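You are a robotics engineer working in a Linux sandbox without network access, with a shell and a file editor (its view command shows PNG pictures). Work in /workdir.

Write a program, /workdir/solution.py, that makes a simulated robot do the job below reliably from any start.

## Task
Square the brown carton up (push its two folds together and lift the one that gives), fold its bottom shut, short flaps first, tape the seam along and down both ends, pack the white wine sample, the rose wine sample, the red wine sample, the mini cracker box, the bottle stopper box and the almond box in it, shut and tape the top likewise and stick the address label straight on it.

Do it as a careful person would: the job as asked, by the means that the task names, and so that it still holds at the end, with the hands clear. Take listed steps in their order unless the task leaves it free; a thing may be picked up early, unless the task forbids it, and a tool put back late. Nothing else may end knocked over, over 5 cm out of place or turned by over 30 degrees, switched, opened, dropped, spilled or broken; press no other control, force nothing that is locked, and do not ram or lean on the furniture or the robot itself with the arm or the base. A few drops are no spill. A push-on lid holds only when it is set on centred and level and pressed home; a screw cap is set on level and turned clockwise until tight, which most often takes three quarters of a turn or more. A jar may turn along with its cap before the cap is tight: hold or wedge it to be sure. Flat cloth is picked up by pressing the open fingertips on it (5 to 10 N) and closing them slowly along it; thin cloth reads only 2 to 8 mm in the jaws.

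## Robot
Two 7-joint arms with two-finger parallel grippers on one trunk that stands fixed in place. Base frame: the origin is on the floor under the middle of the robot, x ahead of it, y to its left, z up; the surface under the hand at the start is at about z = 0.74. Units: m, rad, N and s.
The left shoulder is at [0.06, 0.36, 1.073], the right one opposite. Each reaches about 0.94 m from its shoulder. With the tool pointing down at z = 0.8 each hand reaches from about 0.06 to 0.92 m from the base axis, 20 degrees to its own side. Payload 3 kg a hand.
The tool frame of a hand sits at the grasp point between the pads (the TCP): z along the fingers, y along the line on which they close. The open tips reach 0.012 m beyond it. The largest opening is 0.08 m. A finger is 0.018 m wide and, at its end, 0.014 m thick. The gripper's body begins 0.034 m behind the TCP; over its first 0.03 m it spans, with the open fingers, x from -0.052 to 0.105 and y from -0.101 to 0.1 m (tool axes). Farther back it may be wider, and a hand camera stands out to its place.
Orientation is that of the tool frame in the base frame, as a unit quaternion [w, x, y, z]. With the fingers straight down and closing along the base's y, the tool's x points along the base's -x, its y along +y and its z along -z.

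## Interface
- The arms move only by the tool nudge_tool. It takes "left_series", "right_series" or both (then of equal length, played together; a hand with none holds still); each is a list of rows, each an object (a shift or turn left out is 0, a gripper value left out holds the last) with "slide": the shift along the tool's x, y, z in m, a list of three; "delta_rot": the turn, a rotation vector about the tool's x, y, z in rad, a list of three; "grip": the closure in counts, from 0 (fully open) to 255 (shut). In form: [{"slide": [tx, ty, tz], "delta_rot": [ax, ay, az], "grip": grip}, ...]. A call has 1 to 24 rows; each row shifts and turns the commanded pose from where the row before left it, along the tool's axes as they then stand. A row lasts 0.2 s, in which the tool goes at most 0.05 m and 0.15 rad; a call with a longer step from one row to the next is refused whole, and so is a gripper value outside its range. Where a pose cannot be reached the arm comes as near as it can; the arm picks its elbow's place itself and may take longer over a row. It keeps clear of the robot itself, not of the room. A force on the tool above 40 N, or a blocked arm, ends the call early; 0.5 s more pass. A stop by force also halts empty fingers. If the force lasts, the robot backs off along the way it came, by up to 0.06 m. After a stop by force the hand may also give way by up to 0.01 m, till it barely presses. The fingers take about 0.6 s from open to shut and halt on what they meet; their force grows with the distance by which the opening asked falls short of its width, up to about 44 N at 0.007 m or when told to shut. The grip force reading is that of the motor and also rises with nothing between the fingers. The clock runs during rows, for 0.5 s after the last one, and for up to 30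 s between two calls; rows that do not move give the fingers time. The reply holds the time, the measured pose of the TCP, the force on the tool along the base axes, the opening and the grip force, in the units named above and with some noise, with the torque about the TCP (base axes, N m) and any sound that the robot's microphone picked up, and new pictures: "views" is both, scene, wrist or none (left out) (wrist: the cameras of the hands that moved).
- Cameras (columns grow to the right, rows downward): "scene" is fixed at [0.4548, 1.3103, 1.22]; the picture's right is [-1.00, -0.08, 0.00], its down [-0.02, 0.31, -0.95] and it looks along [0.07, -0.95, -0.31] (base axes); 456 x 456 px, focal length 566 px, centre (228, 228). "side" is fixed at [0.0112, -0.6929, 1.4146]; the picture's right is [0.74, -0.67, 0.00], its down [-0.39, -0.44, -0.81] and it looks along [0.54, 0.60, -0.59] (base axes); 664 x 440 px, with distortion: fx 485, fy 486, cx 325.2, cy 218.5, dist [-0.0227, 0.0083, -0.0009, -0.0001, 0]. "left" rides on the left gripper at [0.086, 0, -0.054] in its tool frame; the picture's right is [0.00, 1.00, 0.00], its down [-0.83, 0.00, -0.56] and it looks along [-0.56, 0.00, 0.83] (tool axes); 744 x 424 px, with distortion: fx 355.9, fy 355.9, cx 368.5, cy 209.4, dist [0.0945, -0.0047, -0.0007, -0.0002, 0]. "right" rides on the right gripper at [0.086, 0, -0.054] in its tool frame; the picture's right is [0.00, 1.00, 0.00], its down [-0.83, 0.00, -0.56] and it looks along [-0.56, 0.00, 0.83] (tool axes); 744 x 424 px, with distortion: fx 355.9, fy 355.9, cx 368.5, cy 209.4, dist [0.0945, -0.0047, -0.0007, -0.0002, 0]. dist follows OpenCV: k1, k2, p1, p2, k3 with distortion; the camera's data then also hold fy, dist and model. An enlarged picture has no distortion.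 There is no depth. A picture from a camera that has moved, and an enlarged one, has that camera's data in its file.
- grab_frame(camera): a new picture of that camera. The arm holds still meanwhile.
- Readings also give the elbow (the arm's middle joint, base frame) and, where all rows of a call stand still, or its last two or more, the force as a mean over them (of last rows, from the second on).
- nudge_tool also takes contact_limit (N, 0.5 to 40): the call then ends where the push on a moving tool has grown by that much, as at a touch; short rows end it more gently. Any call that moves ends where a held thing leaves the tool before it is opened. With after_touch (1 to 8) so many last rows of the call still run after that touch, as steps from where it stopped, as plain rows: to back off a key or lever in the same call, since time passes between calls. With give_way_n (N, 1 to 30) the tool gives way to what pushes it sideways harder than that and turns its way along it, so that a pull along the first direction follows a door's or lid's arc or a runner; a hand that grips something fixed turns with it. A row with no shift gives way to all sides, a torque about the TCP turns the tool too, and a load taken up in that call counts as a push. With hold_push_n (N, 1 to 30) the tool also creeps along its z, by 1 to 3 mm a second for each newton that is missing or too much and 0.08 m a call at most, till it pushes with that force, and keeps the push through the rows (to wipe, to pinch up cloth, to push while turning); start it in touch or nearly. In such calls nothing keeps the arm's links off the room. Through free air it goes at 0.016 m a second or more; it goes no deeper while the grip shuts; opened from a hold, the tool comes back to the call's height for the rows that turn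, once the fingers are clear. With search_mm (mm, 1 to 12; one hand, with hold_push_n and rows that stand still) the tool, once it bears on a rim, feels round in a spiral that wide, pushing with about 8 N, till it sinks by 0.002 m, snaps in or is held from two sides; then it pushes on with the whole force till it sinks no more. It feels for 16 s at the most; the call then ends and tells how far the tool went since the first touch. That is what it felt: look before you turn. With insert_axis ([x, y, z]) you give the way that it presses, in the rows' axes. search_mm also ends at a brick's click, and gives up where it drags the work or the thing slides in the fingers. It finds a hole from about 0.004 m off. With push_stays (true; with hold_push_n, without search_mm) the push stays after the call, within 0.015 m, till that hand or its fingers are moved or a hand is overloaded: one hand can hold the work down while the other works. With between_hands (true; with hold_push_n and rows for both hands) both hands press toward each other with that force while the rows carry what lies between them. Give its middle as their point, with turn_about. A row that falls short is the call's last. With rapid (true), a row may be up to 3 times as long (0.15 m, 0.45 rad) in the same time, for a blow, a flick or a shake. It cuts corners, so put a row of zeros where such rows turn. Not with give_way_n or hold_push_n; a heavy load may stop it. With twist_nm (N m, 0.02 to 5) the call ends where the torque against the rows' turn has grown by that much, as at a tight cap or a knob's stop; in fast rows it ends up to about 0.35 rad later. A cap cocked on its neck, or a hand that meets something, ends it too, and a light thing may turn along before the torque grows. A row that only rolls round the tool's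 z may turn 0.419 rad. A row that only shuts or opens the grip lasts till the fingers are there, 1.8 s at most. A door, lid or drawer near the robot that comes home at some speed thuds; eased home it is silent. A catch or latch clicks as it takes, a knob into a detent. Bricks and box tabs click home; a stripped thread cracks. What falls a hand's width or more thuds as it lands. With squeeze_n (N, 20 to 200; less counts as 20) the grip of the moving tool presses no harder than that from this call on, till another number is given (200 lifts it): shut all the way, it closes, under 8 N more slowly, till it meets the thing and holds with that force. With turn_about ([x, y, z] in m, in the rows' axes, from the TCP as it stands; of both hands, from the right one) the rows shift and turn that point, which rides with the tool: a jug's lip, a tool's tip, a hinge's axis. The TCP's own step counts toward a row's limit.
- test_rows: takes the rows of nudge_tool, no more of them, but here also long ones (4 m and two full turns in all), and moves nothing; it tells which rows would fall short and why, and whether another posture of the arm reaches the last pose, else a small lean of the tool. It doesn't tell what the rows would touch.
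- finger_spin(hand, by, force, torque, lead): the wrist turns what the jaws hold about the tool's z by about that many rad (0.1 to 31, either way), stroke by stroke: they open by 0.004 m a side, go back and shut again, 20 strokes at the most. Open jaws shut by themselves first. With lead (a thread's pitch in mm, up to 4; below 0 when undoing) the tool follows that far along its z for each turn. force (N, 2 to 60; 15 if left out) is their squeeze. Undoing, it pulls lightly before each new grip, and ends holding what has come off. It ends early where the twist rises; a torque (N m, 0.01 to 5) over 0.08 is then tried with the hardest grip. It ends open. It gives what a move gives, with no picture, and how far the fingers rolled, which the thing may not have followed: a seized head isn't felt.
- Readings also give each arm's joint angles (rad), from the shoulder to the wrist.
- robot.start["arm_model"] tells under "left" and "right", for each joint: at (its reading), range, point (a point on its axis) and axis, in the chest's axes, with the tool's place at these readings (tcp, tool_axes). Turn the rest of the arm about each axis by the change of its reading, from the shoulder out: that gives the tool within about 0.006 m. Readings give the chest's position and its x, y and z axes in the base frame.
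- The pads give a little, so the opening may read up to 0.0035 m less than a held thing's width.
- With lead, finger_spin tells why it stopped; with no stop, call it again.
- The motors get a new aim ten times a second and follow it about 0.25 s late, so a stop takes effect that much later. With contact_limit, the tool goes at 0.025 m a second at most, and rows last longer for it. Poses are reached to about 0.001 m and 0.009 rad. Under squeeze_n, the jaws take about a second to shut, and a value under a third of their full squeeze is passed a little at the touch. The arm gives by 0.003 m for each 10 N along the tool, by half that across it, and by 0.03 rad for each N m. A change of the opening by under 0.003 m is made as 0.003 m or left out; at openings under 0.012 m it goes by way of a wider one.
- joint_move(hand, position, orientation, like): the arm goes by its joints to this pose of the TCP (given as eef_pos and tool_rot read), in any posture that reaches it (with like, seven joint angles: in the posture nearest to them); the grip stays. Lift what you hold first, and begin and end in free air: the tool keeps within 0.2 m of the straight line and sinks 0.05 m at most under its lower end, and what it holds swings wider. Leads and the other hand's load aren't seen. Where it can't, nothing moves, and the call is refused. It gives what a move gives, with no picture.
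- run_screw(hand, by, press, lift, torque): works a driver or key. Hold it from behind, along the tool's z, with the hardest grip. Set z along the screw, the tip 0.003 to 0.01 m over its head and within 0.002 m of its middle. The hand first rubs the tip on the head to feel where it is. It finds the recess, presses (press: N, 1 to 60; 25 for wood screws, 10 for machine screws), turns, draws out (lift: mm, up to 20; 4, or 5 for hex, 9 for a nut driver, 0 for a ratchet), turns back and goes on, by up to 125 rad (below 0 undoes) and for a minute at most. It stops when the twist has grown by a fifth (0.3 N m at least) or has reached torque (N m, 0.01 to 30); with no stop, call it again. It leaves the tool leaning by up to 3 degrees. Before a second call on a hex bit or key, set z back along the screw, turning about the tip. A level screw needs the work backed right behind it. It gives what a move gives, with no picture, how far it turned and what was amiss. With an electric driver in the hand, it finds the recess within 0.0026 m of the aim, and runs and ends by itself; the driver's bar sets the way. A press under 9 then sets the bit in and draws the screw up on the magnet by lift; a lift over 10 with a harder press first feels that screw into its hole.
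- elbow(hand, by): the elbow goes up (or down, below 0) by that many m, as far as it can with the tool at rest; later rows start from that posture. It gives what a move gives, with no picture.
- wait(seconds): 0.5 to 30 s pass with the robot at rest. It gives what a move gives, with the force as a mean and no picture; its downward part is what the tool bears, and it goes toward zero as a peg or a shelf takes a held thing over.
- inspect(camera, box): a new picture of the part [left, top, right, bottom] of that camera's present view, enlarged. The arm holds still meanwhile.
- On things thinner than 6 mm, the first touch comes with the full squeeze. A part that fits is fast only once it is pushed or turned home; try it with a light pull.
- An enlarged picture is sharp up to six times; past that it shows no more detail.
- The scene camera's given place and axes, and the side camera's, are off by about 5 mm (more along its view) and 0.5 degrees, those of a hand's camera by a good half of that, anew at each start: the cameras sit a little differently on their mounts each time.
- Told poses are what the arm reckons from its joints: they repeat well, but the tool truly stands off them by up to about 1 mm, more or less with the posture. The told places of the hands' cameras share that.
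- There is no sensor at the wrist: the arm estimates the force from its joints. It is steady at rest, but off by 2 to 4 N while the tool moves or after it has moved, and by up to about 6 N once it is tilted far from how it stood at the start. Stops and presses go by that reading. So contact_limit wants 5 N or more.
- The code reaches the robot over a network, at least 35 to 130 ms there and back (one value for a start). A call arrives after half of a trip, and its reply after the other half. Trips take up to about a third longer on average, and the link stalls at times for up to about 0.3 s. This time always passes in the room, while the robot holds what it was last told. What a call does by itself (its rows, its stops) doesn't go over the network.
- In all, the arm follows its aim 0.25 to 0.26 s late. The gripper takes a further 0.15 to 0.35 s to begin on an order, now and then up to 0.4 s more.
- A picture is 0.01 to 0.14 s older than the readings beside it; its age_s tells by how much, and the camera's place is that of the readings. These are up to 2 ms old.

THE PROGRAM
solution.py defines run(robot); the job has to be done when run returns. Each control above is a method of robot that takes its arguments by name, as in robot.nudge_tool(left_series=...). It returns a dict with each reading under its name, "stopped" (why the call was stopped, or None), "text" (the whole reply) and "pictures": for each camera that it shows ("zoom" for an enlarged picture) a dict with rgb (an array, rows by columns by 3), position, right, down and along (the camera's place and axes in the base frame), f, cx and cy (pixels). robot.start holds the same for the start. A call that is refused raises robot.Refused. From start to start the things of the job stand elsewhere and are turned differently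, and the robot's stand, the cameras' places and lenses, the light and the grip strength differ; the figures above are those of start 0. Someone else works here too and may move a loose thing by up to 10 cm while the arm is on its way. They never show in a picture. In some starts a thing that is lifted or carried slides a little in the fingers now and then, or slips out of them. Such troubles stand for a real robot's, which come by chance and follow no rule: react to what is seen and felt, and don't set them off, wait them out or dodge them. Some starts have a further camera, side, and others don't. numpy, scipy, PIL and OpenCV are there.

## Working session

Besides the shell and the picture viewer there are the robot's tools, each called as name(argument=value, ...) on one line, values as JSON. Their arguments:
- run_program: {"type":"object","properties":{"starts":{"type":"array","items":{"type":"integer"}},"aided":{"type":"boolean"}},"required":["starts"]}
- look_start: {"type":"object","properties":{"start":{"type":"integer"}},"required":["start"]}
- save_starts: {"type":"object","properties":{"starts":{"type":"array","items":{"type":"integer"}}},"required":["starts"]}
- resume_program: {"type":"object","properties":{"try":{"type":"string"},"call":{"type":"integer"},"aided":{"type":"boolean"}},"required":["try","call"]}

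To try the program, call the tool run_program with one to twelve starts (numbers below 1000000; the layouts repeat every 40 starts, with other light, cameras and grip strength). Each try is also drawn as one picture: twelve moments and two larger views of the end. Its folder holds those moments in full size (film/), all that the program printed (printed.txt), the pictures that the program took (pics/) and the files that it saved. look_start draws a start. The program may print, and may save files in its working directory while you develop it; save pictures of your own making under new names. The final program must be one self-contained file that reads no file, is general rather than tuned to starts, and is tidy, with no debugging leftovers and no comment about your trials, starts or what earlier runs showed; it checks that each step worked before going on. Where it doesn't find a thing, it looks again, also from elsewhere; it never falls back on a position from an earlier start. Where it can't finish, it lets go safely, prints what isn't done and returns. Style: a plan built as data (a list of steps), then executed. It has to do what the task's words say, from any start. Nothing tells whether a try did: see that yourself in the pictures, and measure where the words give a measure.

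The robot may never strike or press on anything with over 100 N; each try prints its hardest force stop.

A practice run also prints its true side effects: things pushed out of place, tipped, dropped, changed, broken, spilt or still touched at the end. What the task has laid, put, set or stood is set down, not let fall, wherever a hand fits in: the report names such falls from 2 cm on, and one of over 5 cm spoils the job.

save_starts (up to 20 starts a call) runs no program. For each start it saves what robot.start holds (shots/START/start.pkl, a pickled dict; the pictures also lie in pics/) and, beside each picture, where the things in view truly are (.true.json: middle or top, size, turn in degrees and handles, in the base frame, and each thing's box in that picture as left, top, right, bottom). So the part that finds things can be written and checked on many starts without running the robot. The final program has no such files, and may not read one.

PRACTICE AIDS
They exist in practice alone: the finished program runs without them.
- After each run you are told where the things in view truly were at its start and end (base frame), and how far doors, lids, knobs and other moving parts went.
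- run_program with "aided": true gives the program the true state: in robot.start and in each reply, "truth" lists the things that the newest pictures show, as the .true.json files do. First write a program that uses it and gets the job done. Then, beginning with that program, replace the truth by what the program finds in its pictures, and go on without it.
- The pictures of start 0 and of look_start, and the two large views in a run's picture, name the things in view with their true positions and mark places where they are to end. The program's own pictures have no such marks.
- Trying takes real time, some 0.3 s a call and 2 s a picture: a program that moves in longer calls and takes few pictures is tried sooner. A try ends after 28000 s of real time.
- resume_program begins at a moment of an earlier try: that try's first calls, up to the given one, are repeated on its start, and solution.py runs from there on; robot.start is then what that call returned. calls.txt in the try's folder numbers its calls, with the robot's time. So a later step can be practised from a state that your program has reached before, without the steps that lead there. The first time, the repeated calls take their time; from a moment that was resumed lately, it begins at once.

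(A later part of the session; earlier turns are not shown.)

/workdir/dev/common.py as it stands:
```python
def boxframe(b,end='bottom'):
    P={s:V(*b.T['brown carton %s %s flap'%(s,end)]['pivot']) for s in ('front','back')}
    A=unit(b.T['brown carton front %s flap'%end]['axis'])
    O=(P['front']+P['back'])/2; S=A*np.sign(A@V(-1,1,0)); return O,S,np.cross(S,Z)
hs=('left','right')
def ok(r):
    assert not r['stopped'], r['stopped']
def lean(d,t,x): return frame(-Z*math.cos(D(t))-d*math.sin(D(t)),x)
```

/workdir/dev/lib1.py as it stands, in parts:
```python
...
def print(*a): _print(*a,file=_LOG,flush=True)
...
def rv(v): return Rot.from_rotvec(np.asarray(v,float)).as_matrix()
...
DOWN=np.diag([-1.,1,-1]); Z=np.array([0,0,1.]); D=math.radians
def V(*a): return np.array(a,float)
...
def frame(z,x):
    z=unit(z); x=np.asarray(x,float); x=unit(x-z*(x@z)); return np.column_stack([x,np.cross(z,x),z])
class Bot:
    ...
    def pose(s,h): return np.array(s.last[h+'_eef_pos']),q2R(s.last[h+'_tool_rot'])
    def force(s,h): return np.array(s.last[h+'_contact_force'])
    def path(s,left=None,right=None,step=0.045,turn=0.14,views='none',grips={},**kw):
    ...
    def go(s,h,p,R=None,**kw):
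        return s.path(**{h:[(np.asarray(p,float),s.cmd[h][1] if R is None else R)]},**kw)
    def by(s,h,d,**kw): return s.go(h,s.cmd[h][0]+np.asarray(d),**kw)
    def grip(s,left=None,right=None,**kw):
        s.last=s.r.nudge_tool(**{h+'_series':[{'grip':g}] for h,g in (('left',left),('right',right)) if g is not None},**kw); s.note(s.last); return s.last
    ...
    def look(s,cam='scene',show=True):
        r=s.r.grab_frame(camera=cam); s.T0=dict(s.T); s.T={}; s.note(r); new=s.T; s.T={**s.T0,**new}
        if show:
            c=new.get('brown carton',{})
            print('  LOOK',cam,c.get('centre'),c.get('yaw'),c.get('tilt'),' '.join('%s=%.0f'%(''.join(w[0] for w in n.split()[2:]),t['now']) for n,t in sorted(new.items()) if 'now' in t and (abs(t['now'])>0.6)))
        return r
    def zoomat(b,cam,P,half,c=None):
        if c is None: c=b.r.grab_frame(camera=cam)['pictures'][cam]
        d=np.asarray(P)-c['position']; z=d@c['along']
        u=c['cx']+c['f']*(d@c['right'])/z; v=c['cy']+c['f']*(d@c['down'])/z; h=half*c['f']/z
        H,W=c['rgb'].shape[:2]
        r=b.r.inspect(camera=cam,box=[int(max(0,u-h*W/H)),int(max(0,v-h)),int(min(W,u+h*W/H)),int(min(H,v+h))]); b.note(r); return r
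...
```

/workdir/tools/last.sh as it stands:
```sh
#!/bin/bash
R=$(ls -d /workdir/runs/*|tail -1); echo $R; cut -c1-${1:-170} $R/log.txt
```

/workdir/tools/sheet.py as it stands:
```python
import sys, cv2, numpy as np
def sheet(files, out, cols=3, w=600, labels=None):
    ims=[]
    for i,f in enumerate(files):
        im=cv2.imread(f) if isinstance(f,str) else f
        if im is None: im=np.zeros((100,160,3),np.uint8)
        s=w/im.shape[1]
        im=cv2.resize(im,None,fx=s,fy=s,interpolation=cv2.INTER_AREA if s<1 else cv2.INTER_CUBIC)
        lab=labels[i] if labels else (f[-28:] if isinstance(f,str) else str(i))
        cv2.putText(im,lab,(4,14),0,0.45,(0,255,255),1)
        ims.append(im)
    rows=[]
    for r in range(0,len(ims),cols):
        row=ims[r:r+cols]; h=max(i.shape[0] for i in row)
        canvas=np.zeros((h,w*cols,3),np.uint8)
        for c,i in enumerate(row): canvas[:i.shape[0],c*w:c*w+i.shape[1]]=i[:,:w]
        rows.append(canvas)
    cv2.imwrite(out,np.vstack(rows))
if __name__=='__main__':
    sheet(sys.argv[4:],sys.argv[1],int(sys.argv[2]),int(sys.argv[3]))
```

View /workdir/view/a.png

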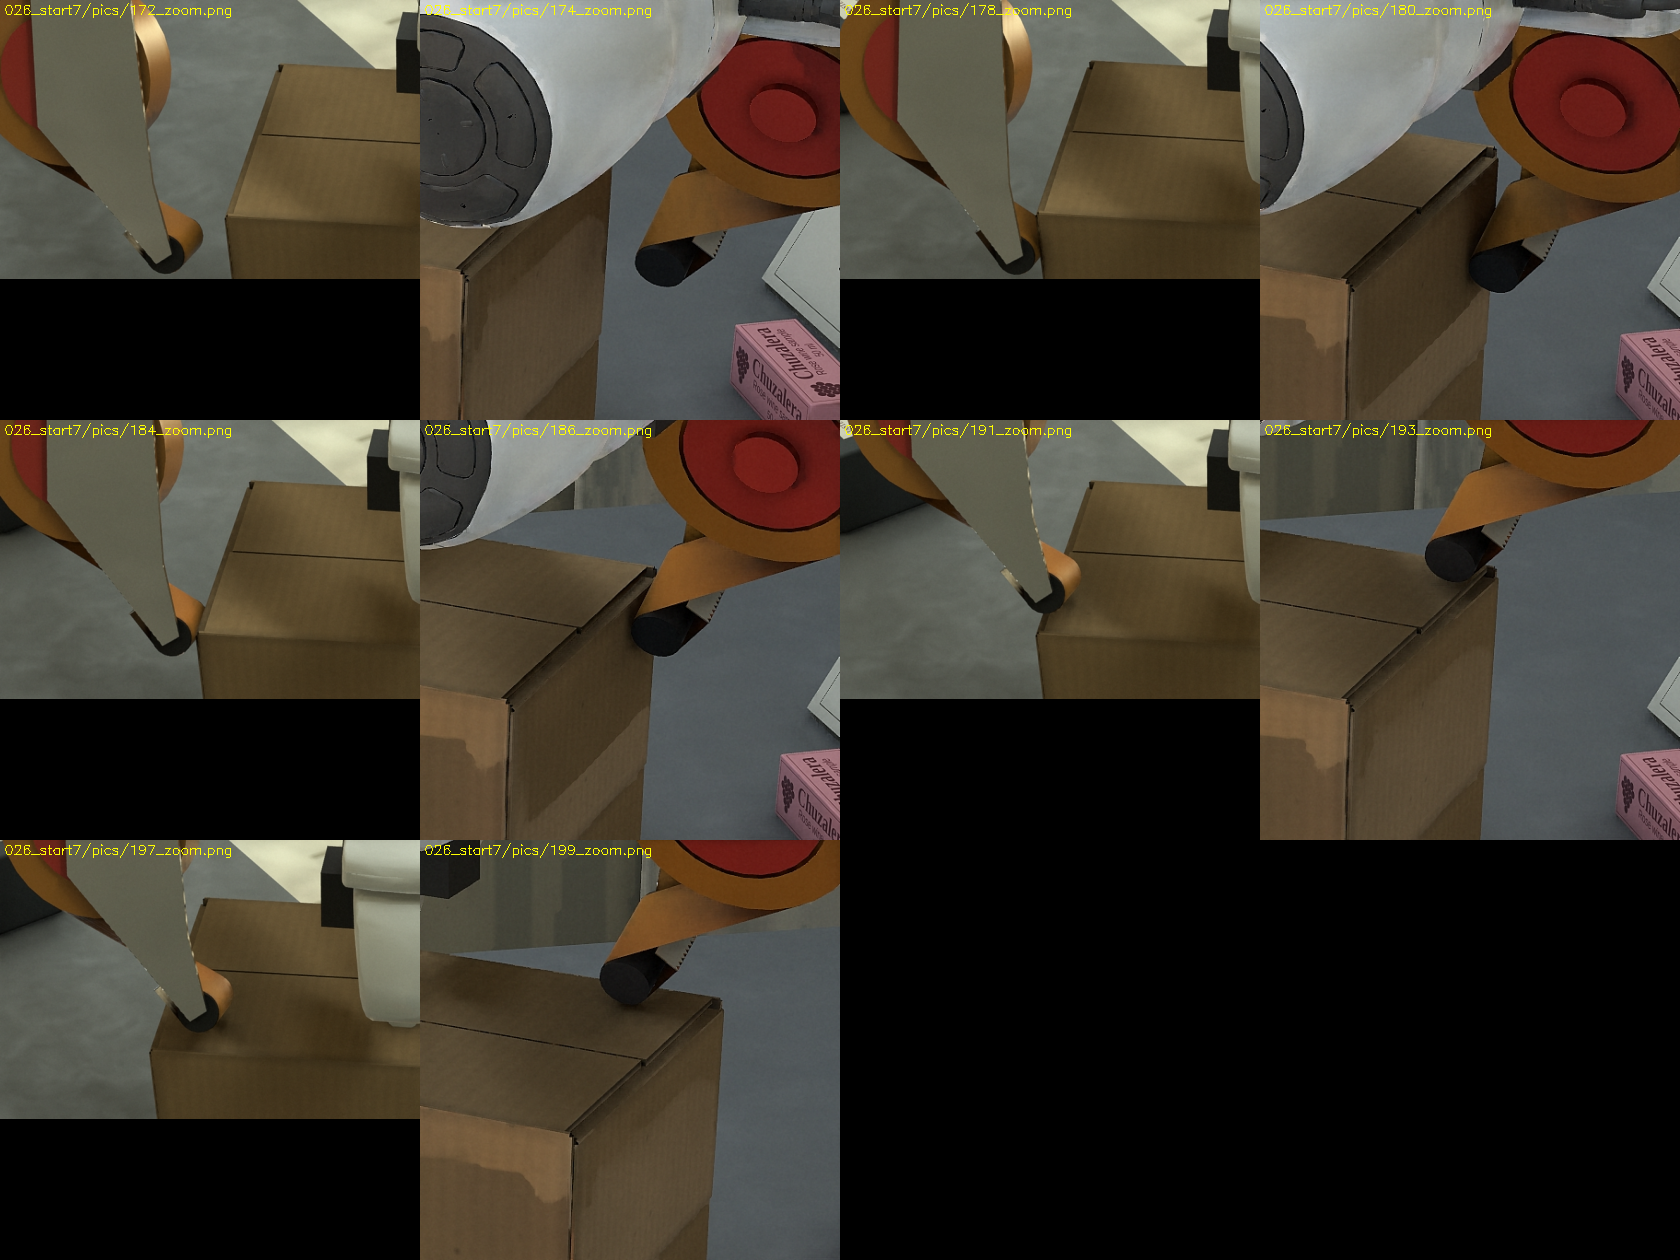

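```bash
cd /workdir
cat >> dev/common.py <<'EOF'
def gunfit(b):
    "roller in the tool frame, from the truth"
    t=b.T['red tape gun']; p,R=b.pose('right'); return R.T@(V(*t['centre'])-p),t
EOF
cat > dev/e16.py <<'EOF'
ROL=V(-0.1913,-0.0333,0.0093)
def run(robot):
    b=Bot(robot); b.look('scene'); b.look('side')
    O,S,W=boxframe(b); print(O,S,gunfit(b))
    def see(P,half=0.06):
        b.zoomat('scene',P,half); b.look('side',False); print('   ',gunfit(b)[0],b.last['right_torque'],[n for n in b.T if 'tape' in n and 'gun' not in n],[k for k in b.last if 'sound' in k])
    P=O-0.09*S+0.02*Z
    b.by('right',-0.015*S); b.by('right',-0.02*Z,step=0.002,contact_limit=6)
    p,R=b.pose('right'); c=p+R@ROL-O; print('touch',c@S,c@W,c@Z); see(P)
    b.by('right',0.01*S,step=0.002); see(P)
    b.by('right',-0.003*Z,step=0.002); b.by('right',0.01*S,step=0.002); see(P)
    b.by('right',-0.003*Z,step=0.002); b.by('right',0.01*S,step=0.002); see(P)
    b.by('right',0.02*Z,step=0.002); see(P)
    b.by('right',0.02*Z,step=0.002); see(P)
EOF
cat dev/lib1.py dev/common.py dev/e16.py > solution.py
```

```text
(no output)
```

resume_program(try="026_start7", call=168, aided=true)

```text
start 7: the program ran to its end; ended at 231 s after 29 calls; force stops 0; side effects: parcel back bottom is still touched; parcel front bottom is still touched; parcel gun is still touched; picture: runs/027_start7/film.png
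truly, at the start (base frame, m): brown carton middle [0.593, 0.024, 0.742], turned -100.0 degrees; white wine sample middle [0.623, 0.329, 0.758], turned -35.0 degrees; brown carton inside top [0.549, 0.032, 0.828], turned -100.0 degrees; rose wine sample middle [0.821, -0.024, 0.758], turned 86.0 degrees; red wine sample middle [0.719, 0.226, 0.758], turned 1.0 degrees; mini cracker box middle [0.539, 0.413, 0.757], turned 88.0 degrees; bottle stopper box middle [0.423, 0.128, 0.756], turned 70.0 degrees; almond box middle [0.734, 0.352, 0.755], turned 167.0 degrees; address label middle [0.539, -0.576, 0.815], turned -90.0 degrees; brown carton back wall middle [0.563, -0.143, 0.752], turned to 178.0 degrees (shut 90.0, open 0.0); brown carton right wall middle [0.557, -0.178, 0.745], turned to 2.0 degrees (shut 90.0, open 0.0); brown carton back bottom flap middle [0.471, -0.126, 0.752], turned to 0.0 degrees (shut 90.0, open 0.0); brown carton right bottom flap middle [0.468, -0.161, 0.745], turned to -0.0 degrees (shut 90.0, open 0.0); brown carton back top flap middle [0.655, -0.16, 0.752], turned to 0.0 degrees (shut 90.0, open 0.0); brown carton right top flap middle [0.645, -0.193, 0.745], turned to -0.0 degrees (shut 90.0, open 0.0); brown carton left bottom flap middle [0.511, 0.075, 0.749], turned to 0.0 degrees (shut 90.0, open 0.0)
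truly, at the end (base frame, m): brown carton middle [0.595, 0.019, 0.876], turned 137.0 degrees; white wine sample middle [0.623, 0.332, 0.758], turned -34.0 degrees; brown carton inside top [0.535, -0.044, 0.921], turned 137.0 degrees; rose wine sample middle [0.821, -0.024, 0.758], turned 86.0 degrees; red wine sample middle [0.719, 0.226, 0.758], turned 1.0 degrees; mini cracker box middle [0.539, 0.413, 0.757], turned 88.0 degrees; bottle stopper box middle [0.423, 0.128, 0.756], turned 70.0 degrees; almond box middle [0.734, 0.352, 0.755], turned 167.0 degrees; address label middle [0.539, -0.576, 0.815], turned -90.0 degrees; brown carton front bottom flap middle [0.565, -0.012, 0.929], turned to 87.4 degrees (shut 90.0, open 0.0); brown carton right bottom flap middle [0.477, 0.01, 0.923], turned to 89.7 degrees (shut 90.0, open 0.0); brown carton back bottom flap middle [0.504, -0.075, 0.928], turned to 88.7 degrees (shut 90.0, open 0.0); red tape gun middle [0.641, -0.112, 1.113], turned 47.0 degrees; brown carton left bottom flap middle [0.592, -0.097, 0.923], turned to 89.6 degrees (shut 90.0, open 0.0); brown carton right wall middle [0.446, 0.04, 0.876], turned to 89.4 degrees (shut 90.0, open 0.0); brown carton back wall middle [0.475, -0.106, 0.876], turned to 90.6 degrees (shut 90.0, open 0.0)
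truly, parts that move: brown carton back wall turns from 90 (shut) to 0 (open) degrees: 178 at the start, 90.6 to 178 on the way, 90.6 at the end; brown carton right wall turns from 90 (shut) to 0 (open) degrees: 2 at the start, 2 to 89.4 on the way, 89.4 at the end; brown carton back bottom flap turns from 90 (shut) to 0 (open) degrees: 0 at the start, 0 to 90.3 on the way, 88.7 at the end; brown carton right bottom flap turns from 90 (shut) to 0 (open) degrees: -0 at the start, -0 to 90 on the way, 89.7 at the end; brown carton back top flap turns from 90 (shut) to 0 (open) degrees: 0 at the start, 0 to 0 on the way, 0 at the end; brown carton right top flap turns from 90 (shut) to 0 (open) degrees: -0 at the start, -0 to -0 on the way, -0 at the end; brown carton left bottom flap turns from 90 (shut) to 0 (open) degrees: 0 at the start, 0 to 90 on the way, 89.6 at the end; brown carton front bottom flap turns from 90 (shut) to 0 (open) degrees: 90.3 at the start, 87.4 to 90.3 on the way, 87.4 at the end
```

```bash
cd /workdir && tools/last.sh 300; R=$(ls -d runs/*|tail -1);  tail -1 $R/calls.txt; python3 tools/sheet.py view/a.png 3 400 $(ls $R/pics/*zoom.png)
```

```text
/workdir/runs/027_start7
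  LOOK scene [0.595, 0.019, 0.876] 137.0 90 bbf=90 bw=91 fbf=90 lbf=90 rbf=90 rw=89
  LOOK side [0.595, 0.019, 0.876] 137.0 90 bbf=90 bw=91 fbf=90 lbf=90 rbf=90 rw=89
[ 0.535  -0.0435  0.927 ] [-0.7267  0.6869 -0.    ] (array([-0.0449,  0.017 ,  0.0284]), {'name': 'red tape gun', 'centre': [0.649, -0.125, 1.085], 'size': [0.307, 0.125, 0.058], 'yaw': 46.0, 'tilt': 112, 'foot_top_z': [0.931, 1.238], 'handles': [[0.613, -0.138, 1.172]]})
 215.8 r [ 0.6282 -0.144   1.1298] err [ 0.1  0.3 -0.1] 0.002 F [-2.4, -1.2, -0.8] w 0.0221  
 217.7 r [ 0.6281 -0.1438  1.1225] err [-0.   0.5 12.6] 0.016 F [-0.3, 0.0, 3.8] w 0.0221   row 6 (right hand):  changed by as much as was asked; the 
touch -0.1021555958768103 0.0032906419311458327 0.004560121749175083
    [-0.0448  0.0166  0.0284] [0.03, 0.11, -0.79] [] []
 219.5 r [ 0.6208 -0.1365  1.1229] err [-0.   0.4  0.4] 0.005 F [1.5, -2.4, 2.9] w 0.0221  
    [-0.0452  0.017   0.0286] [0.12, 0.21, -0.38] [] []
 220.8 r [ 0.6213 -0.1375  1.1216] err [ 0.5 -0.6  2.1] 0.003 F [0.1, -2.3, 8.0] w 0.0221  
 222.4 r [ 0.614  -0.1306  1.1206] err [ 0.4 -0.5  1.1] 0.002 F [1.0, -2.5, 5.7] w 0.0221  
    [-0.044   0.0168  0.0298] [0.15, 0.2, -0.49] [] []
 223.6 r [ 0.6138 -0.131   1.1177] err [ 0.2 -0.9  1.2] 0.005 F [0.5, -1.7, 7.5] w 0.0221  
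 225.2 r [ 0.6066 -0.1241  1.1172] err [ 0.3 -0.9  0.7] 0.002 F [1.5, -1.8, 7.1] w 0.0221  
    [-0.0426  0.0168  0.0319] [0.1, 0.16, -0.33] [] []
 228.1 r [ 0.6063 -0.1237  1.1357] err [ 0.  -0.5 -0.8] 0.016 F [-2.0, -0.6, -2.0] w 0.0221  
    [-0.0427  0.0164  0.0317] [-0.11, 0.15, -0.67] [] []
 230.9 r [ 0.6063 -0.1231  1.156 ] err [ 0.   0.1 -0.5] 0.017 F [-1.3, -1.0, -1.4] w 0.0221  
    [-0.043   0.0174  0.032 ] [-0.37, 0.31, -0.47] [] []
197 231.2 s grab_frame
```

View /workdir/view/a.png

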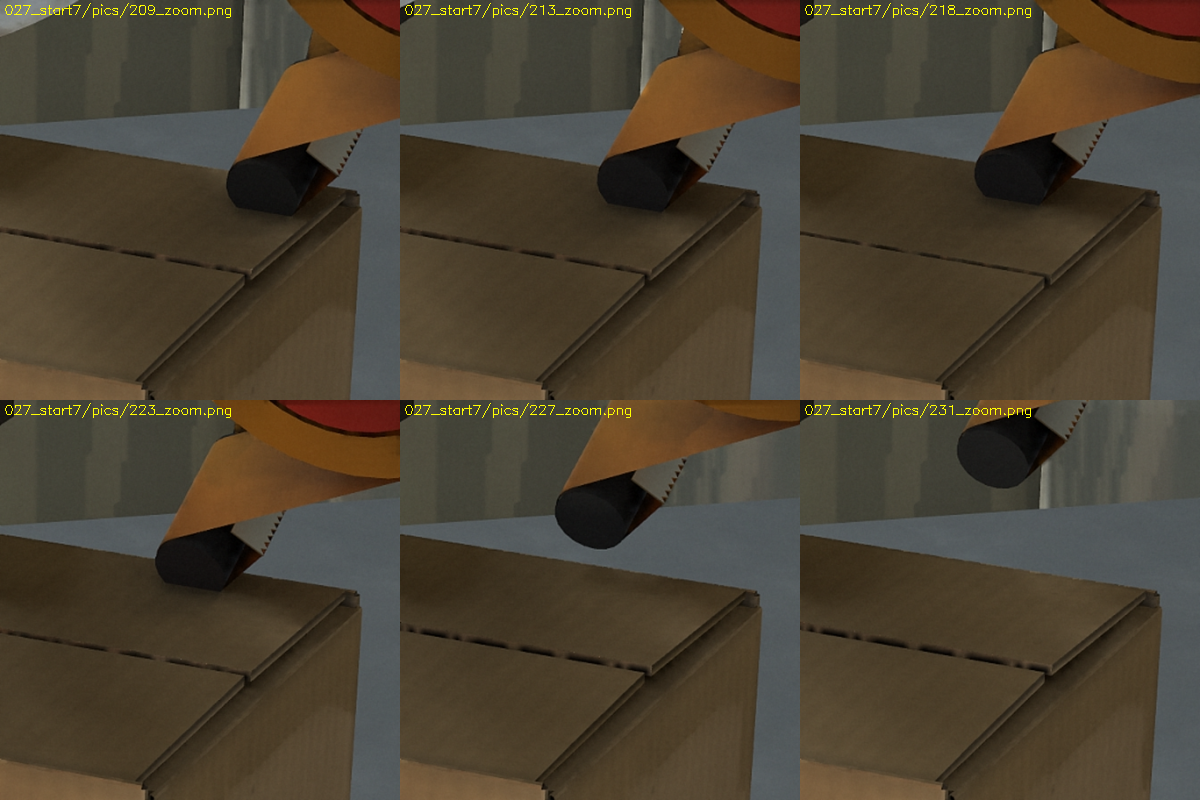

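```bash
cd /workdir
cat > dev/e17.py <<'EOF'
def run(robot):
    b=Bot(robot); b.look('scene',False); b.look('side')
    O,S,W=boxframe(b); print(O,S); b.quiet=True
    b.by('left',-0.004*Z,step=0.002)
    b.grip(right=100); ok(b.by('right',-0.1*W)); ok(b.go('right',V(0.52,-0.4,1.0),DOWN))
    G=V(0.57,-0.406,0.769); a=D(-3); gx=V(math.cos(a),math.sin(a),0); gy=np.cross(Z,gx)
    p=G-0.036*gx-0.018*gy; R=frame(-Z,-gx); p[2]=0.776
    ok(b.go('right',p+0.06*Z,R)); b.quiet=False; ok(b.go('right',p,R,step=0.01)); b.grip(right=255)
    def see():
        b.look('right',False); b.look('side',False); print('   ',gunfit(b)[0],b.last['right_gripper_force'],b.last['right_grip_width'])
    see()
    piv=G+0.009*gy-0.0535*gy-0.029*Z
    def rolled(be,up):
        Q=rv(gx*D(be)); return piv+Q@(p-piv)+up*Z,Q@R
    ok(b.path(right=[rolled(be,0) for be in (2,5,9,14)],step=0.01)); see()
    ok(b.path(right=[rolled(14,u) for u in (0.002,0.006,0.012,0.02,0.03,0.045,0.06,0.07,0.075)])); see(); robot.wait(seconds=5); see()
    ok(b.path(right=[rolled(be,0.075+(be-14)*0.0015) for be in (16,20,26,34,42,50,58,66,74,82,87,90)])); see()
    ROL=R.T@(G+0.141*gx-0.0505*gy-p); print(ROL)
    def gun(s,z,lam):
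        R=frame(W,Z*math.cos(D(lam))+S*math.sin(D(lam))); return O+s*S+z*Z-R@ROL,R
    ok(b.by('right',0.1*Z)); ok(b.go('right',*gun(-0.22,0.0,0))); see(); ok(b.go('right',*gun(-0.16,-0.05,0)))
    def see2(P,half=0.06): b.zoomat('scene',P,half); see()
    b.go('right',*gun(-0.12,-0.05,0),step=0.001,contact_limit=5)
    p,R=b.pose('right'); c=p+R@ROL-O; print('touch',c@S,c@W,c@Z,b.last['right_torque']); s0=-0.1345
    see2(O-0.13*S-0.03*Z)
    ok(b.go('right',*gun(s0+0.003,-0.02,0),step=0.003)); see2(O-0.13*S-0.03*Z)
    ok(b.go('right',*gun(s0+0.003,0.0,0),step=0.003))
    ok(b.path(right=[gun(s0+0.014-0.011*math.cos(a),0.011*math.sin(a),0) for a in np.linspace(0,np.pi/2,7)])); see2(O-0.13*S)
    ok(b.go('right',*gun(-0.09,0.011,0),step=0.004)); see2(O-0.1*S)
EOF
cat dev/lib1.py dev/common.py dev/e17.py > solution.py
```

```text
(no output)
```

resume_program(try="022_start7", call=111, aided=true)

```text
start 7: the program crashed; ended at 182 s after 12 calls; force stops 1, the hardest at 40 N; side effects: parcel back bottom is still touched; parcel front bottom is still touched; parcel gun is still touched; picture: runs/028_start7/film.png
truly, at the start (base frame, m): brown carton middle [0.593, 0.024, 0.742], turned -100.0 degrees; white wine sample middle [0.623, 0.329, 0.758], turned -35.0 degrees; brown carton inside top [0.549, 0.032, 0.828], turned -100.0 degrees; rose wine sample middle [0.821, -0.024, 0.758], turned 86.0 degrees; red wine sample middle [0.719, 0.226, 0.758], turned 1.0 degrees; mini cracker box middle [0.539, 0.413, 0.757], turned 88.0 degrees; bottle stopper box middle [0.423, 0.128, 0.756], turned 70.0 degrees; almond box middle [0.734, 0.352, 0.755], turned 167.0 degrees; address label middle [0.539, -0.576, 0.815], turned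 -90.0 degrees; brown carton back wall middle [0.563, -0.143, 0.752], turned to 178.0 degrees (shut 90.0, open 0.0); brown carton right wall middle [0.557, -0.178, 0.745], turned to 2.0 degrees (shut 90.0, open 0.0); brown carton back bottom flap middle [0.471, -0.126, 0.752], turned to 0.0 degrees (shut 90.0, open 0.0); brown carton right bottom flap middle [0.468, -0.161, 0.745], turned to -0.0 degrees (shut 90.0, open 0.0); brown carton back top flap middle [0.655, -0.16, 0.752], turned to 0.0 degrees (shut 90.0, open 0.0); brown carton right top flap middle [0.645, -0.193, 0.745], turned to -0.0 degrees (shut 90.0, open 0.0); brown carton left bottom flap middle [0.511, 0.075, 0.749], turned to 0.0 degrees (shut 90.0, open 0.0)
truly, at the end (base frame, m): brown carton middle [0.595, 0.019, 0.876], turned 137.0 degrees; white wine sample middle [0.623, 0.332, 0.758], turned -34.0 degrees; brown carton inside top [0.536, -0.044, 0.921], turned 137.0 degrees; rose wine sample middle [0.821, -0.024, 0.758], turned 86.0 degrees; red wine sample middle [0.719, 0.226, 0.758], turned 1.0 degrees; mini cracker box middle [0.539, 0.413, 0.757], turned 88.0 degrees; bottle stopper box middle [0.423, 0.128, 0.756], turned 70.0 degrees; almond box middle [0.734, 0.352, 0.755], turned 167.0 degrees; address label middle [0.539, -0.576, 0.815], turned -90.0 degrees; brown carton front bottom flap middle [0.566, -0.012, 0.929], turned to 87.0 degrees (shut 90.0, open 0.0); brown carton right bottom flap middle [0.478, 0.01, 0.923], turned to 89.7 degrees (shut 90.0, open 0.0); red tape gun middle [0.57, -0.405, 0.769], turned -3.0 degrees; brown carton back bottom flap middle [0.505, -0.075, 0.928], turned to 88.5 degrees (shut 90.0, open 0.0); brown carton left bottom flap middle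 [0.593, -0.097, 0.923], turned to 89.6 degrees (shut 90.0, open 0.0); brown carton right wall middle [0.446, 0.04, 0.876], turned to 89.4 degrees (shut 90.0, open 0.0); brown carton back wall middle [0.475, -0.106, 0.876], turned to 90.6 degrees (shut 90.0, open 0.0)
truly, parts that move: brown carton back wall turns from 90 (shut) to 0 (open) degrees: 178 at the start, 90.6 to 178 on the way, 90.6 at the end; brown carton right wall turns from 90 (shut) to 0 (open) degrees: 2 at the start, 2 to 89.4 on the way, 89.4 at the end; brown carton back bottom flap turns from 90 (shut) to 0 (open) degrees: 0 at the start, 0 to 90.3 on the way, 88.5 at the end; brown carton right bottom flap turns from 90 (shut) to 0 (open) degrees: -0 at the start, -0 to 90 on the way, 89.7 at the end; brown carton back top flap turns from 90 (shut) to 0 (open) degrees: 0 at the start, 0 to 0 on the way, 0 at the end; brown carton right top flap turns from 90 (shut) to 0 (open) degrees: -0 at the start, -0 to -0 on the way, -0 at the end; brown carton left bottom flap turns from 90 (shut) to 0 (open) degrees: 0 at the start, 0 to 90 on the way, 89.6 at the end; brown carton front bottom flap turns from 90 (shut) to 0 (open) degrees: 90.2 at the start, 87 to 90.3 on the way, 87 at the end
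Traceback (most recent call last):
  File "solution.py", line 109, in run
    ok(b.path(right=[rolled(be,0) for be in (2,5,9,14)],step=0.01)); see()
    ~~^^^^^^^^^^^^^^^^^^^^^^^^^^^^^^^^^^^^^^^^^^^^^^^^^^^^^^^^^^^^^
  File "solution.py", line 90, in ok
    assert not r['stopped'], r['stopped']
           ^^^^^^^^^^^^^^^^
AssertionError: stopped in row 1 (right hand): the force on the tool passed its limit at 40 N (the readings are from after the stop); the commanded pose is now the measured one
```

```bash
cd /workdir && tools/last.sh 200; R=$(ls -d runs/*|tail -1);  tail -1 $R/calls.txt; python3 tools/sheet.py view/a.png 4 400 $(ls $R/pics/*zoom.png)
```

```text
/workdir/runs/028_start7
  LOOK side [0.595, 0.019, 0.876] 137.0 90 bbf=90 bw=91 fbf=90 lbf=90 lw=89 rbf=90 rw=89
[ 0.5345 -0.0435  0.927 ] [-0.7267  0.6869 -0.    ]
 179.7 r [ 0.5328 -0.4228  0.7786] err [-0.3 -0.7  2.6] 0.010 F [-1.3, -0.7, 5.1] w 0.049  
    [-0.0362  0.0178  0.0086] 28.8 0.0221
 181.7 r [ 0.5324 -0.4205  0.778 ] err [-0.2 11.1 -3.3] 0.252 F [1.4, 1.2, -1.4] w 0.0221 [-0.12, 0.408, -0.007, 2.449, -0.023, 0.284, -0.047]  row 1 (right hand):  passed its limit at 40 N (the readi
123 181.7 s nudge_toolls: cannot access 'runs/028_start7/pics/*zoom.png': No such file or directory
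Traceback (most recent call last):
  File "/workdir/tools/sheet.py", line 20, in <module>
    sheet(sys.argv[4:],sys.argv[1],int(sys.argv[2]),int(sys.argv[3]))
    ~~~~~^^^^^^^^^^^^^^^^^^^^^^^^^^^^^^^^^^^^^^^^^^^^^^^^^^^^^^^^^^^^
  File "/workdir/tools/sheet.py", line 18, in sheet
    cv2.imwrite(out,np.vstack(rows))
                    ~~~~~~~~~^^^^^^
ValueError: need at least one array to concatenate
```

View /workdir/view/a.png

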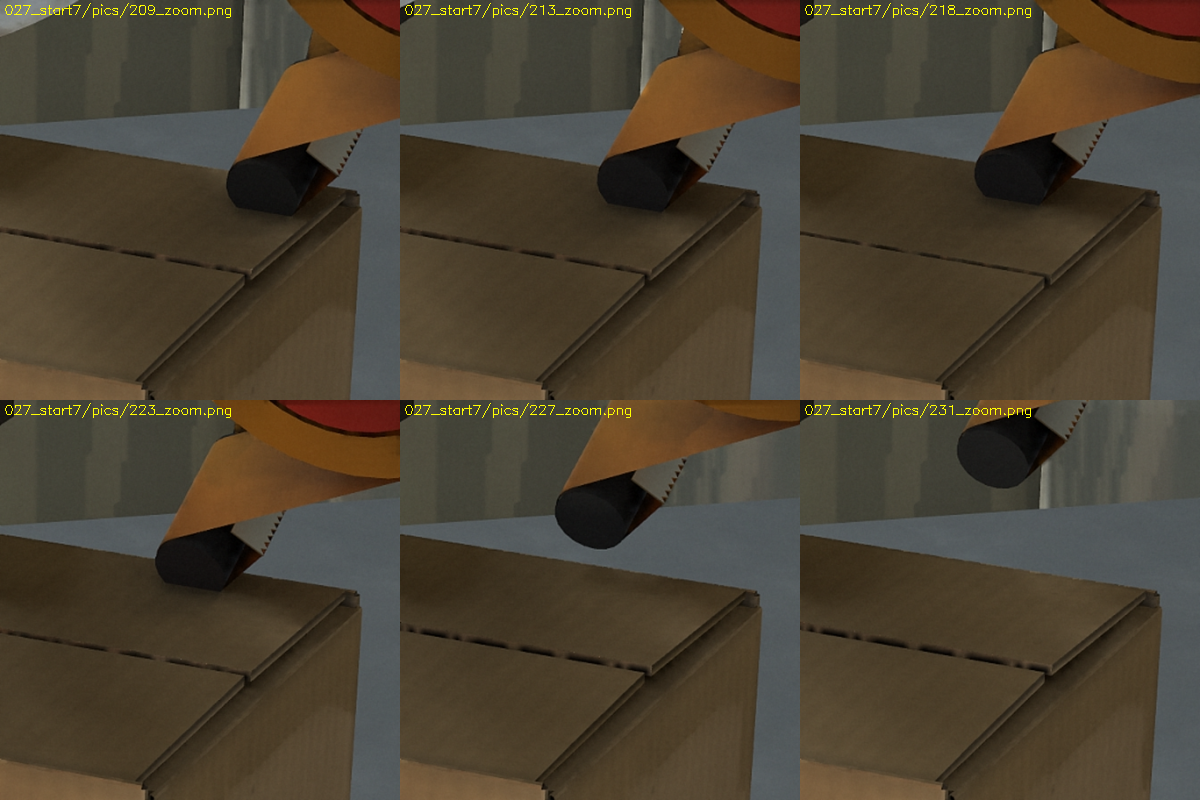

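```bash
cd /workdir
python3 - <<'EOF'
s=open('dev/e17.py').read()
s=s.replace("p[2]=0.776","p[2]=0.783")
s=s.replace("    ok(b.path(right=[rolled(be,0) for be in (2,5,9,14)],step=0.01)); see()\n","")
s=s.replace("rolled(14,u)","rolled(0,u)").replace("0.075+(be-14)*0.0015) for be in (16,20,","0.075+be*0.0015) for be in (1,3,6,10,15,20,")
s=s.replace("b.last['right_grip_width'])","b.last['right_grip_width'],'L',b.force('left'))")
open('dev/e17.py','w').write(s)
EOF
cat dev/lib1.py dev/common.py dev/e17.py > solution.py; rm view/a.png
```

```text
(no output)
```

resume_program(try="022_start7", call=111, aided=true)

```text
start 7: the program ran to its end; ended at 217 s after 47 calls; force stops 0; side effects: parcel back bottom is still touched; parcel front bottom is still touched; parcel gun is still touched; picture: runs/029_start7/film.png
truly, at the start (base frame, m): brown carton middle [0.593, 0.024, 0.742], turned -100.0 degrees; white wine sample middle [0.623, 0.329, 0.758], turned -35.0 degrees; brown carton inside top [0.549, 0.032, 0.828], turned -100.0 degrees; rose wine sample middle [0.821, -0.024, 0.758], turned 86.0 degrees; red wine sample middle [0.719, 0.226, 0.758], turned 1.0 degrees; mini cracker box middle [0.539, 0.413, 0.757], turned 88.0 degrees; bottle stopper box middle [0.423, 0.128, 0.756], turned 70.0 degrees; almond box middle [0.734, 0.352, 0.755], turned 167.0 degrees; address label middle [0.539, -0.576, 0.815], turned -90.0 degrees; brown carton back wall middle [0.563, -0.143, 0.752], turned to 178.0 degrees (shut 90.0, open 0.0); brown carton right wall middle [0.557, -0.178, 0.745], turned to 2.0 degrees (shut 90.0, open 0.0); brown carton back bottom flap middle [0.471, -0.126, 0.752], turned to 0.0 degrees (shut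 90.0, open 0.0); brown carton right bottom flap middle [0.468, -0.161, 0.745], turned to -0.0 degrees (shut 90.0, open 0.0); brown carton back top flap middle [0.655, -0.16, 0.752], turned to 0.0 degrees (shut 90.0, open 0.0); brown carton right top flap middle [0.645, -0.193, 0.745], turned to -0.0 degrees (shut 90.0, open 0.0); brown carton left bottom flap middle [0.511, 0.075, 0.749], turned to 0.0 degrees (shut 90.0, open 0.0)
truly, at the end (base frame, m): brown carton middle [0.595, 0.02, 0.876], turned 137.0 degrees; white wine sample middle [0.623, 0.332, 0.758], turned -34.0 degrees; brown carton inside top [0.535, -0.043, 0.921], turned 137.0 degrees; rose wine sample middle [0.821, -0.024, 0.758], turned 86.0 degrees; red wine sample middle [0.719, 0.226, 0.758], turned 1.0 degrees; mini cracker box middle [0.539, 0.413, 0.757], turned 88.0 degrees; bottle stopper box middle [0.423, 0.128, 0.756], turned 70.0 degrees; almond box middle [0.734, 0.352, 0.755], turned 167.0 degrees; address label middle [0.539, -0.576, 0.815], turned -90.0 degrees; brown carton front bottom flap middle [0.565, -0.012, 0.929], turned to 87.5 degrees (shut 90.0, open 0.0); brown carton right bottom flap middle [0.477, 0.011, 0.923], turned to 89.7 degrees (shut 90.0, open 0.0); red tape gun middle [0.643, -0.147, 1.083], turned -46.0 degrees; brown carton back bottom flap middle [0.504, -0.074, 0.928], turned to 88.8 degrees (shut 90.0, open 0.0); brown carton left bottom flap middle [0.592, -0.097, 0.923], turned to 89.7 degrees (shut 90.0, open 0.0); brown carton right wall middle [0.446, 0.041, 0.876], turned to 89.5 degrees (shut 90.0, open 0.0); brown carton back wall middle [0.474, -0.106, 0.876], turned to 90.5 degrees (shut 90.0, open 0.0)
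truly, parts that move: brown carton back wall turns from 90 (shut) to 0 (open) degrees: 178 at the start, 90.5 to 178 on the way, 90.5 at the end; brown carton right wall turns from 90 (shut) to 0 (open) degrees: 2 at the start, 2 to 89.5 on the way, 89.5 at the end; brown carton back bottom flap turns from 90 (shut) to 0 (open) degrees: 0 at the start, 0 to 90.3 on the way, 88.8 at the end; brown carton right bottom flap turns from 90 (shut) to 0 (open) degrees: -0 at the start, -0 to 90 on the way, 89.7 at the end; brown carton back top flap turns from 90 (shut) to 0 (open) degrees: 0 at the start, 0 to 0 on the way, 0 at the end; brown carton right top flap turns from 90 (shut) to 0 (open) degrees: -0 at the start, -0 to -0 on the way, -0 at the end; brown carton left bottom flap turns from 90 (shut) to 0 (open) degrees: 0 at the start, 0 to 90 on the way, 89.7 at the end; brown carton front bottom flap turns from 90 (shut) to 0 (open) degrees: 90.2 at the start, 87.2 to 90.3 on the way, 87.5 at the end
```

```bash
cd /workdir && tools/last.sh 200; R=$(ls -d runs/*|tail -1);  tail -1 $R/calls.txt; python3 tools/sheet.py view/a.png 4 400 $(ls $R/pics/*zoom.png)
```

```text
/workdir/runs/029_start7
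  LOOK side [0.595, 0.019, 0.876] 137.0 90 bbf=90 bw=91 fbf=90 lbf=90 lw=89 rbf=90 rw=89
[ 0.5345 -0.0435  0.927 ] [-0.7267  0.6869 -0.    ]
 179.7 r [ 0.5325 -0.4225  0.783 ] err [-0.6 -0.4  0. ] 0.005 F [0.2, 0.6, 0.3] w 0.049  
    [-0.0364  0.0175  0.0142] 29.0 0.0218 L [-3.1  2.3 19.7]
 183.5 r [ 0.5323 -0.4219  0.8576] err [-0.8  0.2 -0.4] 0.007 F [0.5, -0.4, -5.0] w 0.0218  
    [-0.0369  0.0177  0.0144] 29.1 0.0218 L [-3.5  2.6 19.9]
    [-0.0369  0.0177  0.0144] 29.1 0.0218 L [-3.5  2.6 19.9]
 193.2 r [ 0.5292 -0.4918  0.977 ] err [-0.3 -0.3  0.5] 0.003 F [-0.2, 1.3, -2.1] w 0.0218  
    [-0.0361  0.017   0.0146] 29.2 0.0218 L [-3.   2.4 19.3]
[-0.177  -0.0325  0.014 ]
 194.6 r [ 0.5298 -0.4909  1.076 ] err [ 0.3  0.6 -0.5] 0.002 F [0.4, 0.0, -3.1] w 0.0218  
 197.7 r [ 0.7078 -0.2276  1.1035] err [-0.6 -0.5 -0.5] 0.004 F [-2.0, -1.3, -2.6] w 0.0218  
    [-0.0356  0.0164  0.0148] 29.1 0.0218 L [-2.7  1.2 19.6]
 198.9 r [ 0.6648 -0.1853  1.0537] err [ 0.   0.6 -0.3] 0.002 F [-0.9, -1.2, -0.6] w 0.0218  
 207.1 r [ 0.6427 -0.1653  1.055 ] err [ 7.  -6.9  1. ] 0.036 F [0.1, -1.5, -0.5] w 0.0218 [-0.257, 0.105, 0.435, 2.361, 2.374, 1.012, 0.386]  row 11 (right hand):  changed by as much as was asked; th
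touch -0.13608469107721957 0.0004058548348325732 -0.049991402524446116 [-0.26, 0.01, -0.72]
    [-0.0367  0.0174  0.0141] 29.2 0.0218 L [-1.7  0.8  5.5]
 210.0 r [ 0.644  -0.1685  1.0836] err [-0.1 -2.2 -0.4] 0.015 F [2.3, -4.4, -1.3] w 0.0218  
    [-0.0368  0.0171  0.0149] 27.9 0.0218 L [-2.5  1.   5.6]
 212.3 r [ 0.6444 -0.1685  1.1041] err [ 0.3 -2.2  0.1] 0.012 F [1.8, -3.4, -1.0] w 0.0218  
 214.3 r [ 0.6372 -0.1614  1.1159] err [ 1.1 -2.6  0.9] 0.019 F [3.2, -6.3, 1.2] w 0.0221  
    [-0.0362  0.0177  0.0153] 28.8 0.0221 L [-2.8  0.9  5.5]
 216.9 r [ 0.6147 -0.1402  1.1169] err [ 0.8 -2.4  1.9] 0.025 F [5.7, -6.2, 2.9] w 0.0253  
    [-0.0345  0.0243  0.0146] 29.3 0.0253 L [-3.3  1.5  5.6]
158 217.2 s grab_frame
```

View /workdir/view/a.png

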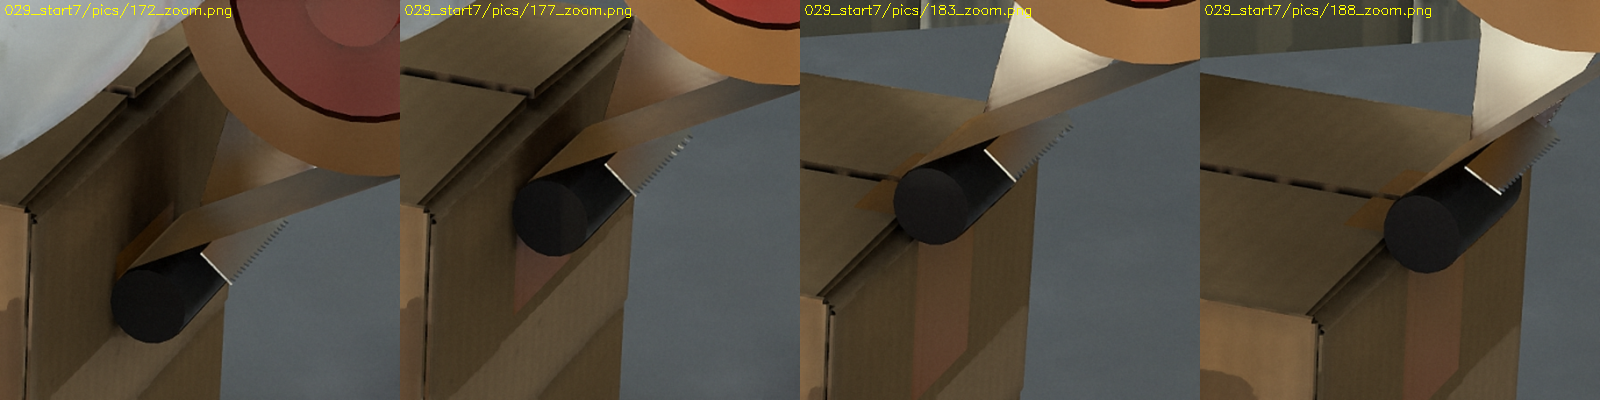

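```bash
cd /workdir
grep -n "" runs/029_start7/calls.txt | tail -22 | head -12
cat > dev/e18.py <<'EOF'
ROL=V(-0.177,-0.0325,0.014)
def run(robot):
    b=Bot(robot); b.look('scene',False); b.look('side')
    O,S,W=boxframe(b); print(O,S)
    b.by('left',-0.008*Z,step=0.002)
    def gun(s,z,lam):
        R=frame(W,Z*math.cos(D(lam))+S*math.sin(D(lam))); return O+s*S+z*Z-R@ROL,R
    def see(P,half=0.06,cam='scene'):
        b.zoomat(cam,P,half); b.look('side'); print('   ',gunfit(b)[0],b.last['right_torque'],'L',b.force('left'),[n for n in b.T if 'tape' in n and 'gun' not in n])
    s0=-0.1345
    ok(b.go('right',*gun(s0+0.002,0.002,-20),step=0.004))
    ok(b.path(right=[gun(s0+0.012-0.012*math.cos(a),0.002+0.012*math.sin(a),-20) for a in np.linspace(0,np.pi/2,7)])); see(O-0.13*S)
    ok(b.go('right',*gun(-0.11,0.012,-10),step=0.004))
    ok(b.go('right',*gun(-0.09,0.011,0),step=0.004)); see(O-0.1*S)
    ok(b.by('left',0.04*Z,step=0.01)); b.look('side')
    R=lean(W,40,W); p=O+0.055*W+0.02*S+0.002*Z-0.012*R[:,2]+0.006*Z
    ok(b.go('left',b.cmd['left'][0]+0.1*S+0.1*W)); ok(b.go('left',p+0.05*Z+0.05*W+0.05*S,R)); ok(b.go('left',p+0.01*Z)); ok(b.go('left',p-0.004*Z,step=0.002))
    ok(b.go('right',*gun(0.0,0.011,10),step=0.008)); see(O,0.13,'side')
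    ok(b.go('right',*gun(0.11,0.011,45),step=0.008)); see(O+0.05*S,0.13,'side')
    ok(b.go('right',*gun(0.122,0.012,50),step=0.004))
    ok(b.path(right=[gun(0.1225+0.0115*math.sin(a),0.002+0.0105*math.cos(a),50+15*a) for a in np.linspace(0,np.pi/2,7)[1:]]))
    ok(b.go('right',*gun(0.1335,-0.05,73),step=0.004)); see(O+0.12*S,0.1)
    for lam in (50,42,35,28):
        ok(b.go('right',*gun(0.1345,-0.05,lam),step=0.006)); see(O+0.12*S-0.03*Z,0.06)
    ok(b.go('right',*gun(0.17,-0.05,28),step=0.006)); see(O+0.12*S-0.03*Z,0.06)
EOF
cat dev/lib1.py dev/common.py dev/e18.py > solution.py; rm view/a.png
```

```text
137:137 204.3 s nudge_tool
138:138 207.1 s nudge_tool
139:139 207.2 s grab_frame
140:140 207.2 s inspect
141:141 207.3 s grab_frame
142:142 207.4 s grab_frame
143:143 210.0 s nudge_tool
144:144 210.1 s grab_frame
145:145 210.2 s inspect
146:146 210.3 s grab_frame
147:147 210.4 s grab_frame
148:148 212.3 s nudge_tool
```

resume_program(try="029_start7", call=147, aided=true)

```text
start 7: the program ran to its end; ended at 261 s after 57 calls; force stops 0; side effects: parcel front bottom is still touched; parcel gun is still touched; picture: runs/030_start7/film.png
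truly, at the start (base frame, m): brown carton middle [0.593, 0.024, 0.742], turned -100.0 degrees; white wine sample middle [0.623, 0.329, 0.758], turned -35.0 degrees; brown carton inside top [0.549, 0.032, 0.828], turned -100.0 degrees; rose wine sample middle [0.821, -0.024, 0.758], turned 86.0 degrees; red wine sample middle [0.719, 0.226, 0.758], turned 1.0 degrees; mini cracker box middle [0.539, 0.413, 0.757], turned 88.0 degrees; bottle stopper box middle [0.423, 0.128, 0.756], turned 70.0 degrees; almond box middle [0.734, 0.352, 0.755], turned 167.0 degrees; address label middle [0.539, -0.576, 0.815], turned -90.0 degrees; brown carton back wall middle [0.563, -0.143, 0.752], turned to 178.0 degrees (shut 90.0, open 0.0); brown carton right wall middle [0.557, -0.178, 0.745], turned to 2.0 degrees (shut 90.0, open 0.0); brown carton back bottom flap middle [0.471, -0.126, 0.752], turned to 0.0 degrees (shut 90.0, open 0.0); brown carton right bottom flap middle [0.468, -0.161, 0.745], turned to -0.0 degrees (shut 90.0, open 0.0); brown carton back top flap middle [0.655, -0.16, 0.752], turned to 0.0 degrees (shut 90.0, open 0.0); brown carton right top flap middle [0.645, -0.193, 0.745], turned to -0.0 degrees (shut 90.0, open 0.0); brown carton left bottom flap middle [0.511, 0.075, 0.749], turned to 0.0 degrees (shut 90.0, open 0.0)
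truly, at the end (base frame, m): brown carton middle [0.596, 0.02, 0.876], turned 137.0 degrees; white wine sample middle [0.623, 0.332, 0.758], turned -34.0 degrees; brown carton inside top [0.537, -0.043, 0.921], turned 137.0 degrees; rose wine sample middle [0.821, -0.024, 0.758], turned 86.0 degrees; red wine sample middle [0.719, 0.226, 0.758], turned 1.0 degrees; mini cracker box middle [0.539, 0.413, 0.757], turned 88.0 degrees; bottle stopper box middle [0.423, 0.128, 0.756], turned 70.0 degrees; almond box middle [0.734, 0.352, 0.755], turned 167.0 degrees; address label middle [0.539, -0.576, 0.815], turned -90.0 degrees; brown carton front bottom flap middle [0.567, -0.012, 0.927], turned to 90.3 degrees (shut 90.0, open 0.0); red tape gun middle [0.445, 0.033, 1.058], turned -42.0 degrees; brown carton right bottom flap middle [0.479, 0.011, 0.923], turned to 90.0 degrees (shut 90.0, open 0.0); brown carton back bottom flap middle [0.505, -0.074, 0.927], turned to 90.3 degrees (shut 90.0, open 0.0); brown carton left bottom flap middle [0.593, -0.096, 0.923], turned to 90.0 degrees (shut 90.0, open 0.0); brown carton right wall middle [0.447, 0.041, 0.876], turned to 89.3 degrees (shut 90.0, open 0.0); brown carton front top flap middle [0.596, 0.019, 0.783], turned to 1.0 degrees (shut 90.0, open 0.0)
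truly, parts that move: brown carton back wall turns from 90 (shut) to 0 (open) degrees: 178 at the start, 90.6 to 178 on the way, 90.6 at the end; brown carton right wall turns from 90 (shut) to 0 (open) degrees: 2 at the start, 2 to 89.4 on the way, 89.3 at the end; brown carton back bottom flap turns from 90 (shut) to 0 (open) degrees: 0 at the start, 0 to 90.3 on the way, 90.3 at the end; brown carton right bottom flap turns from 90 (shut) to 0 (open) degrees: -0 at the start, -0 to 90 on the way, 90 at the end; brown carton back top flap turns from 90 (shut) to 0 (open) degrees: 0 at the start, 0 to 0 on the way, 0 at the end; brown carton right top flap turns from 90 (shut) to 0 (open) degrees: -0 at the start, -0 to -0 on the way, 0 at the end; brown carton left bottom flap turns from 90 (shut) to 0 (open) degrees: 0 at the start, 0 to 90 on the way, 90 at the end; brown carton front bottom flap turns from 90 (shut) to 0 (open) degrees: 90.2 at the start, 87.2 to 90.3 on the way, 90.3 at the end
```

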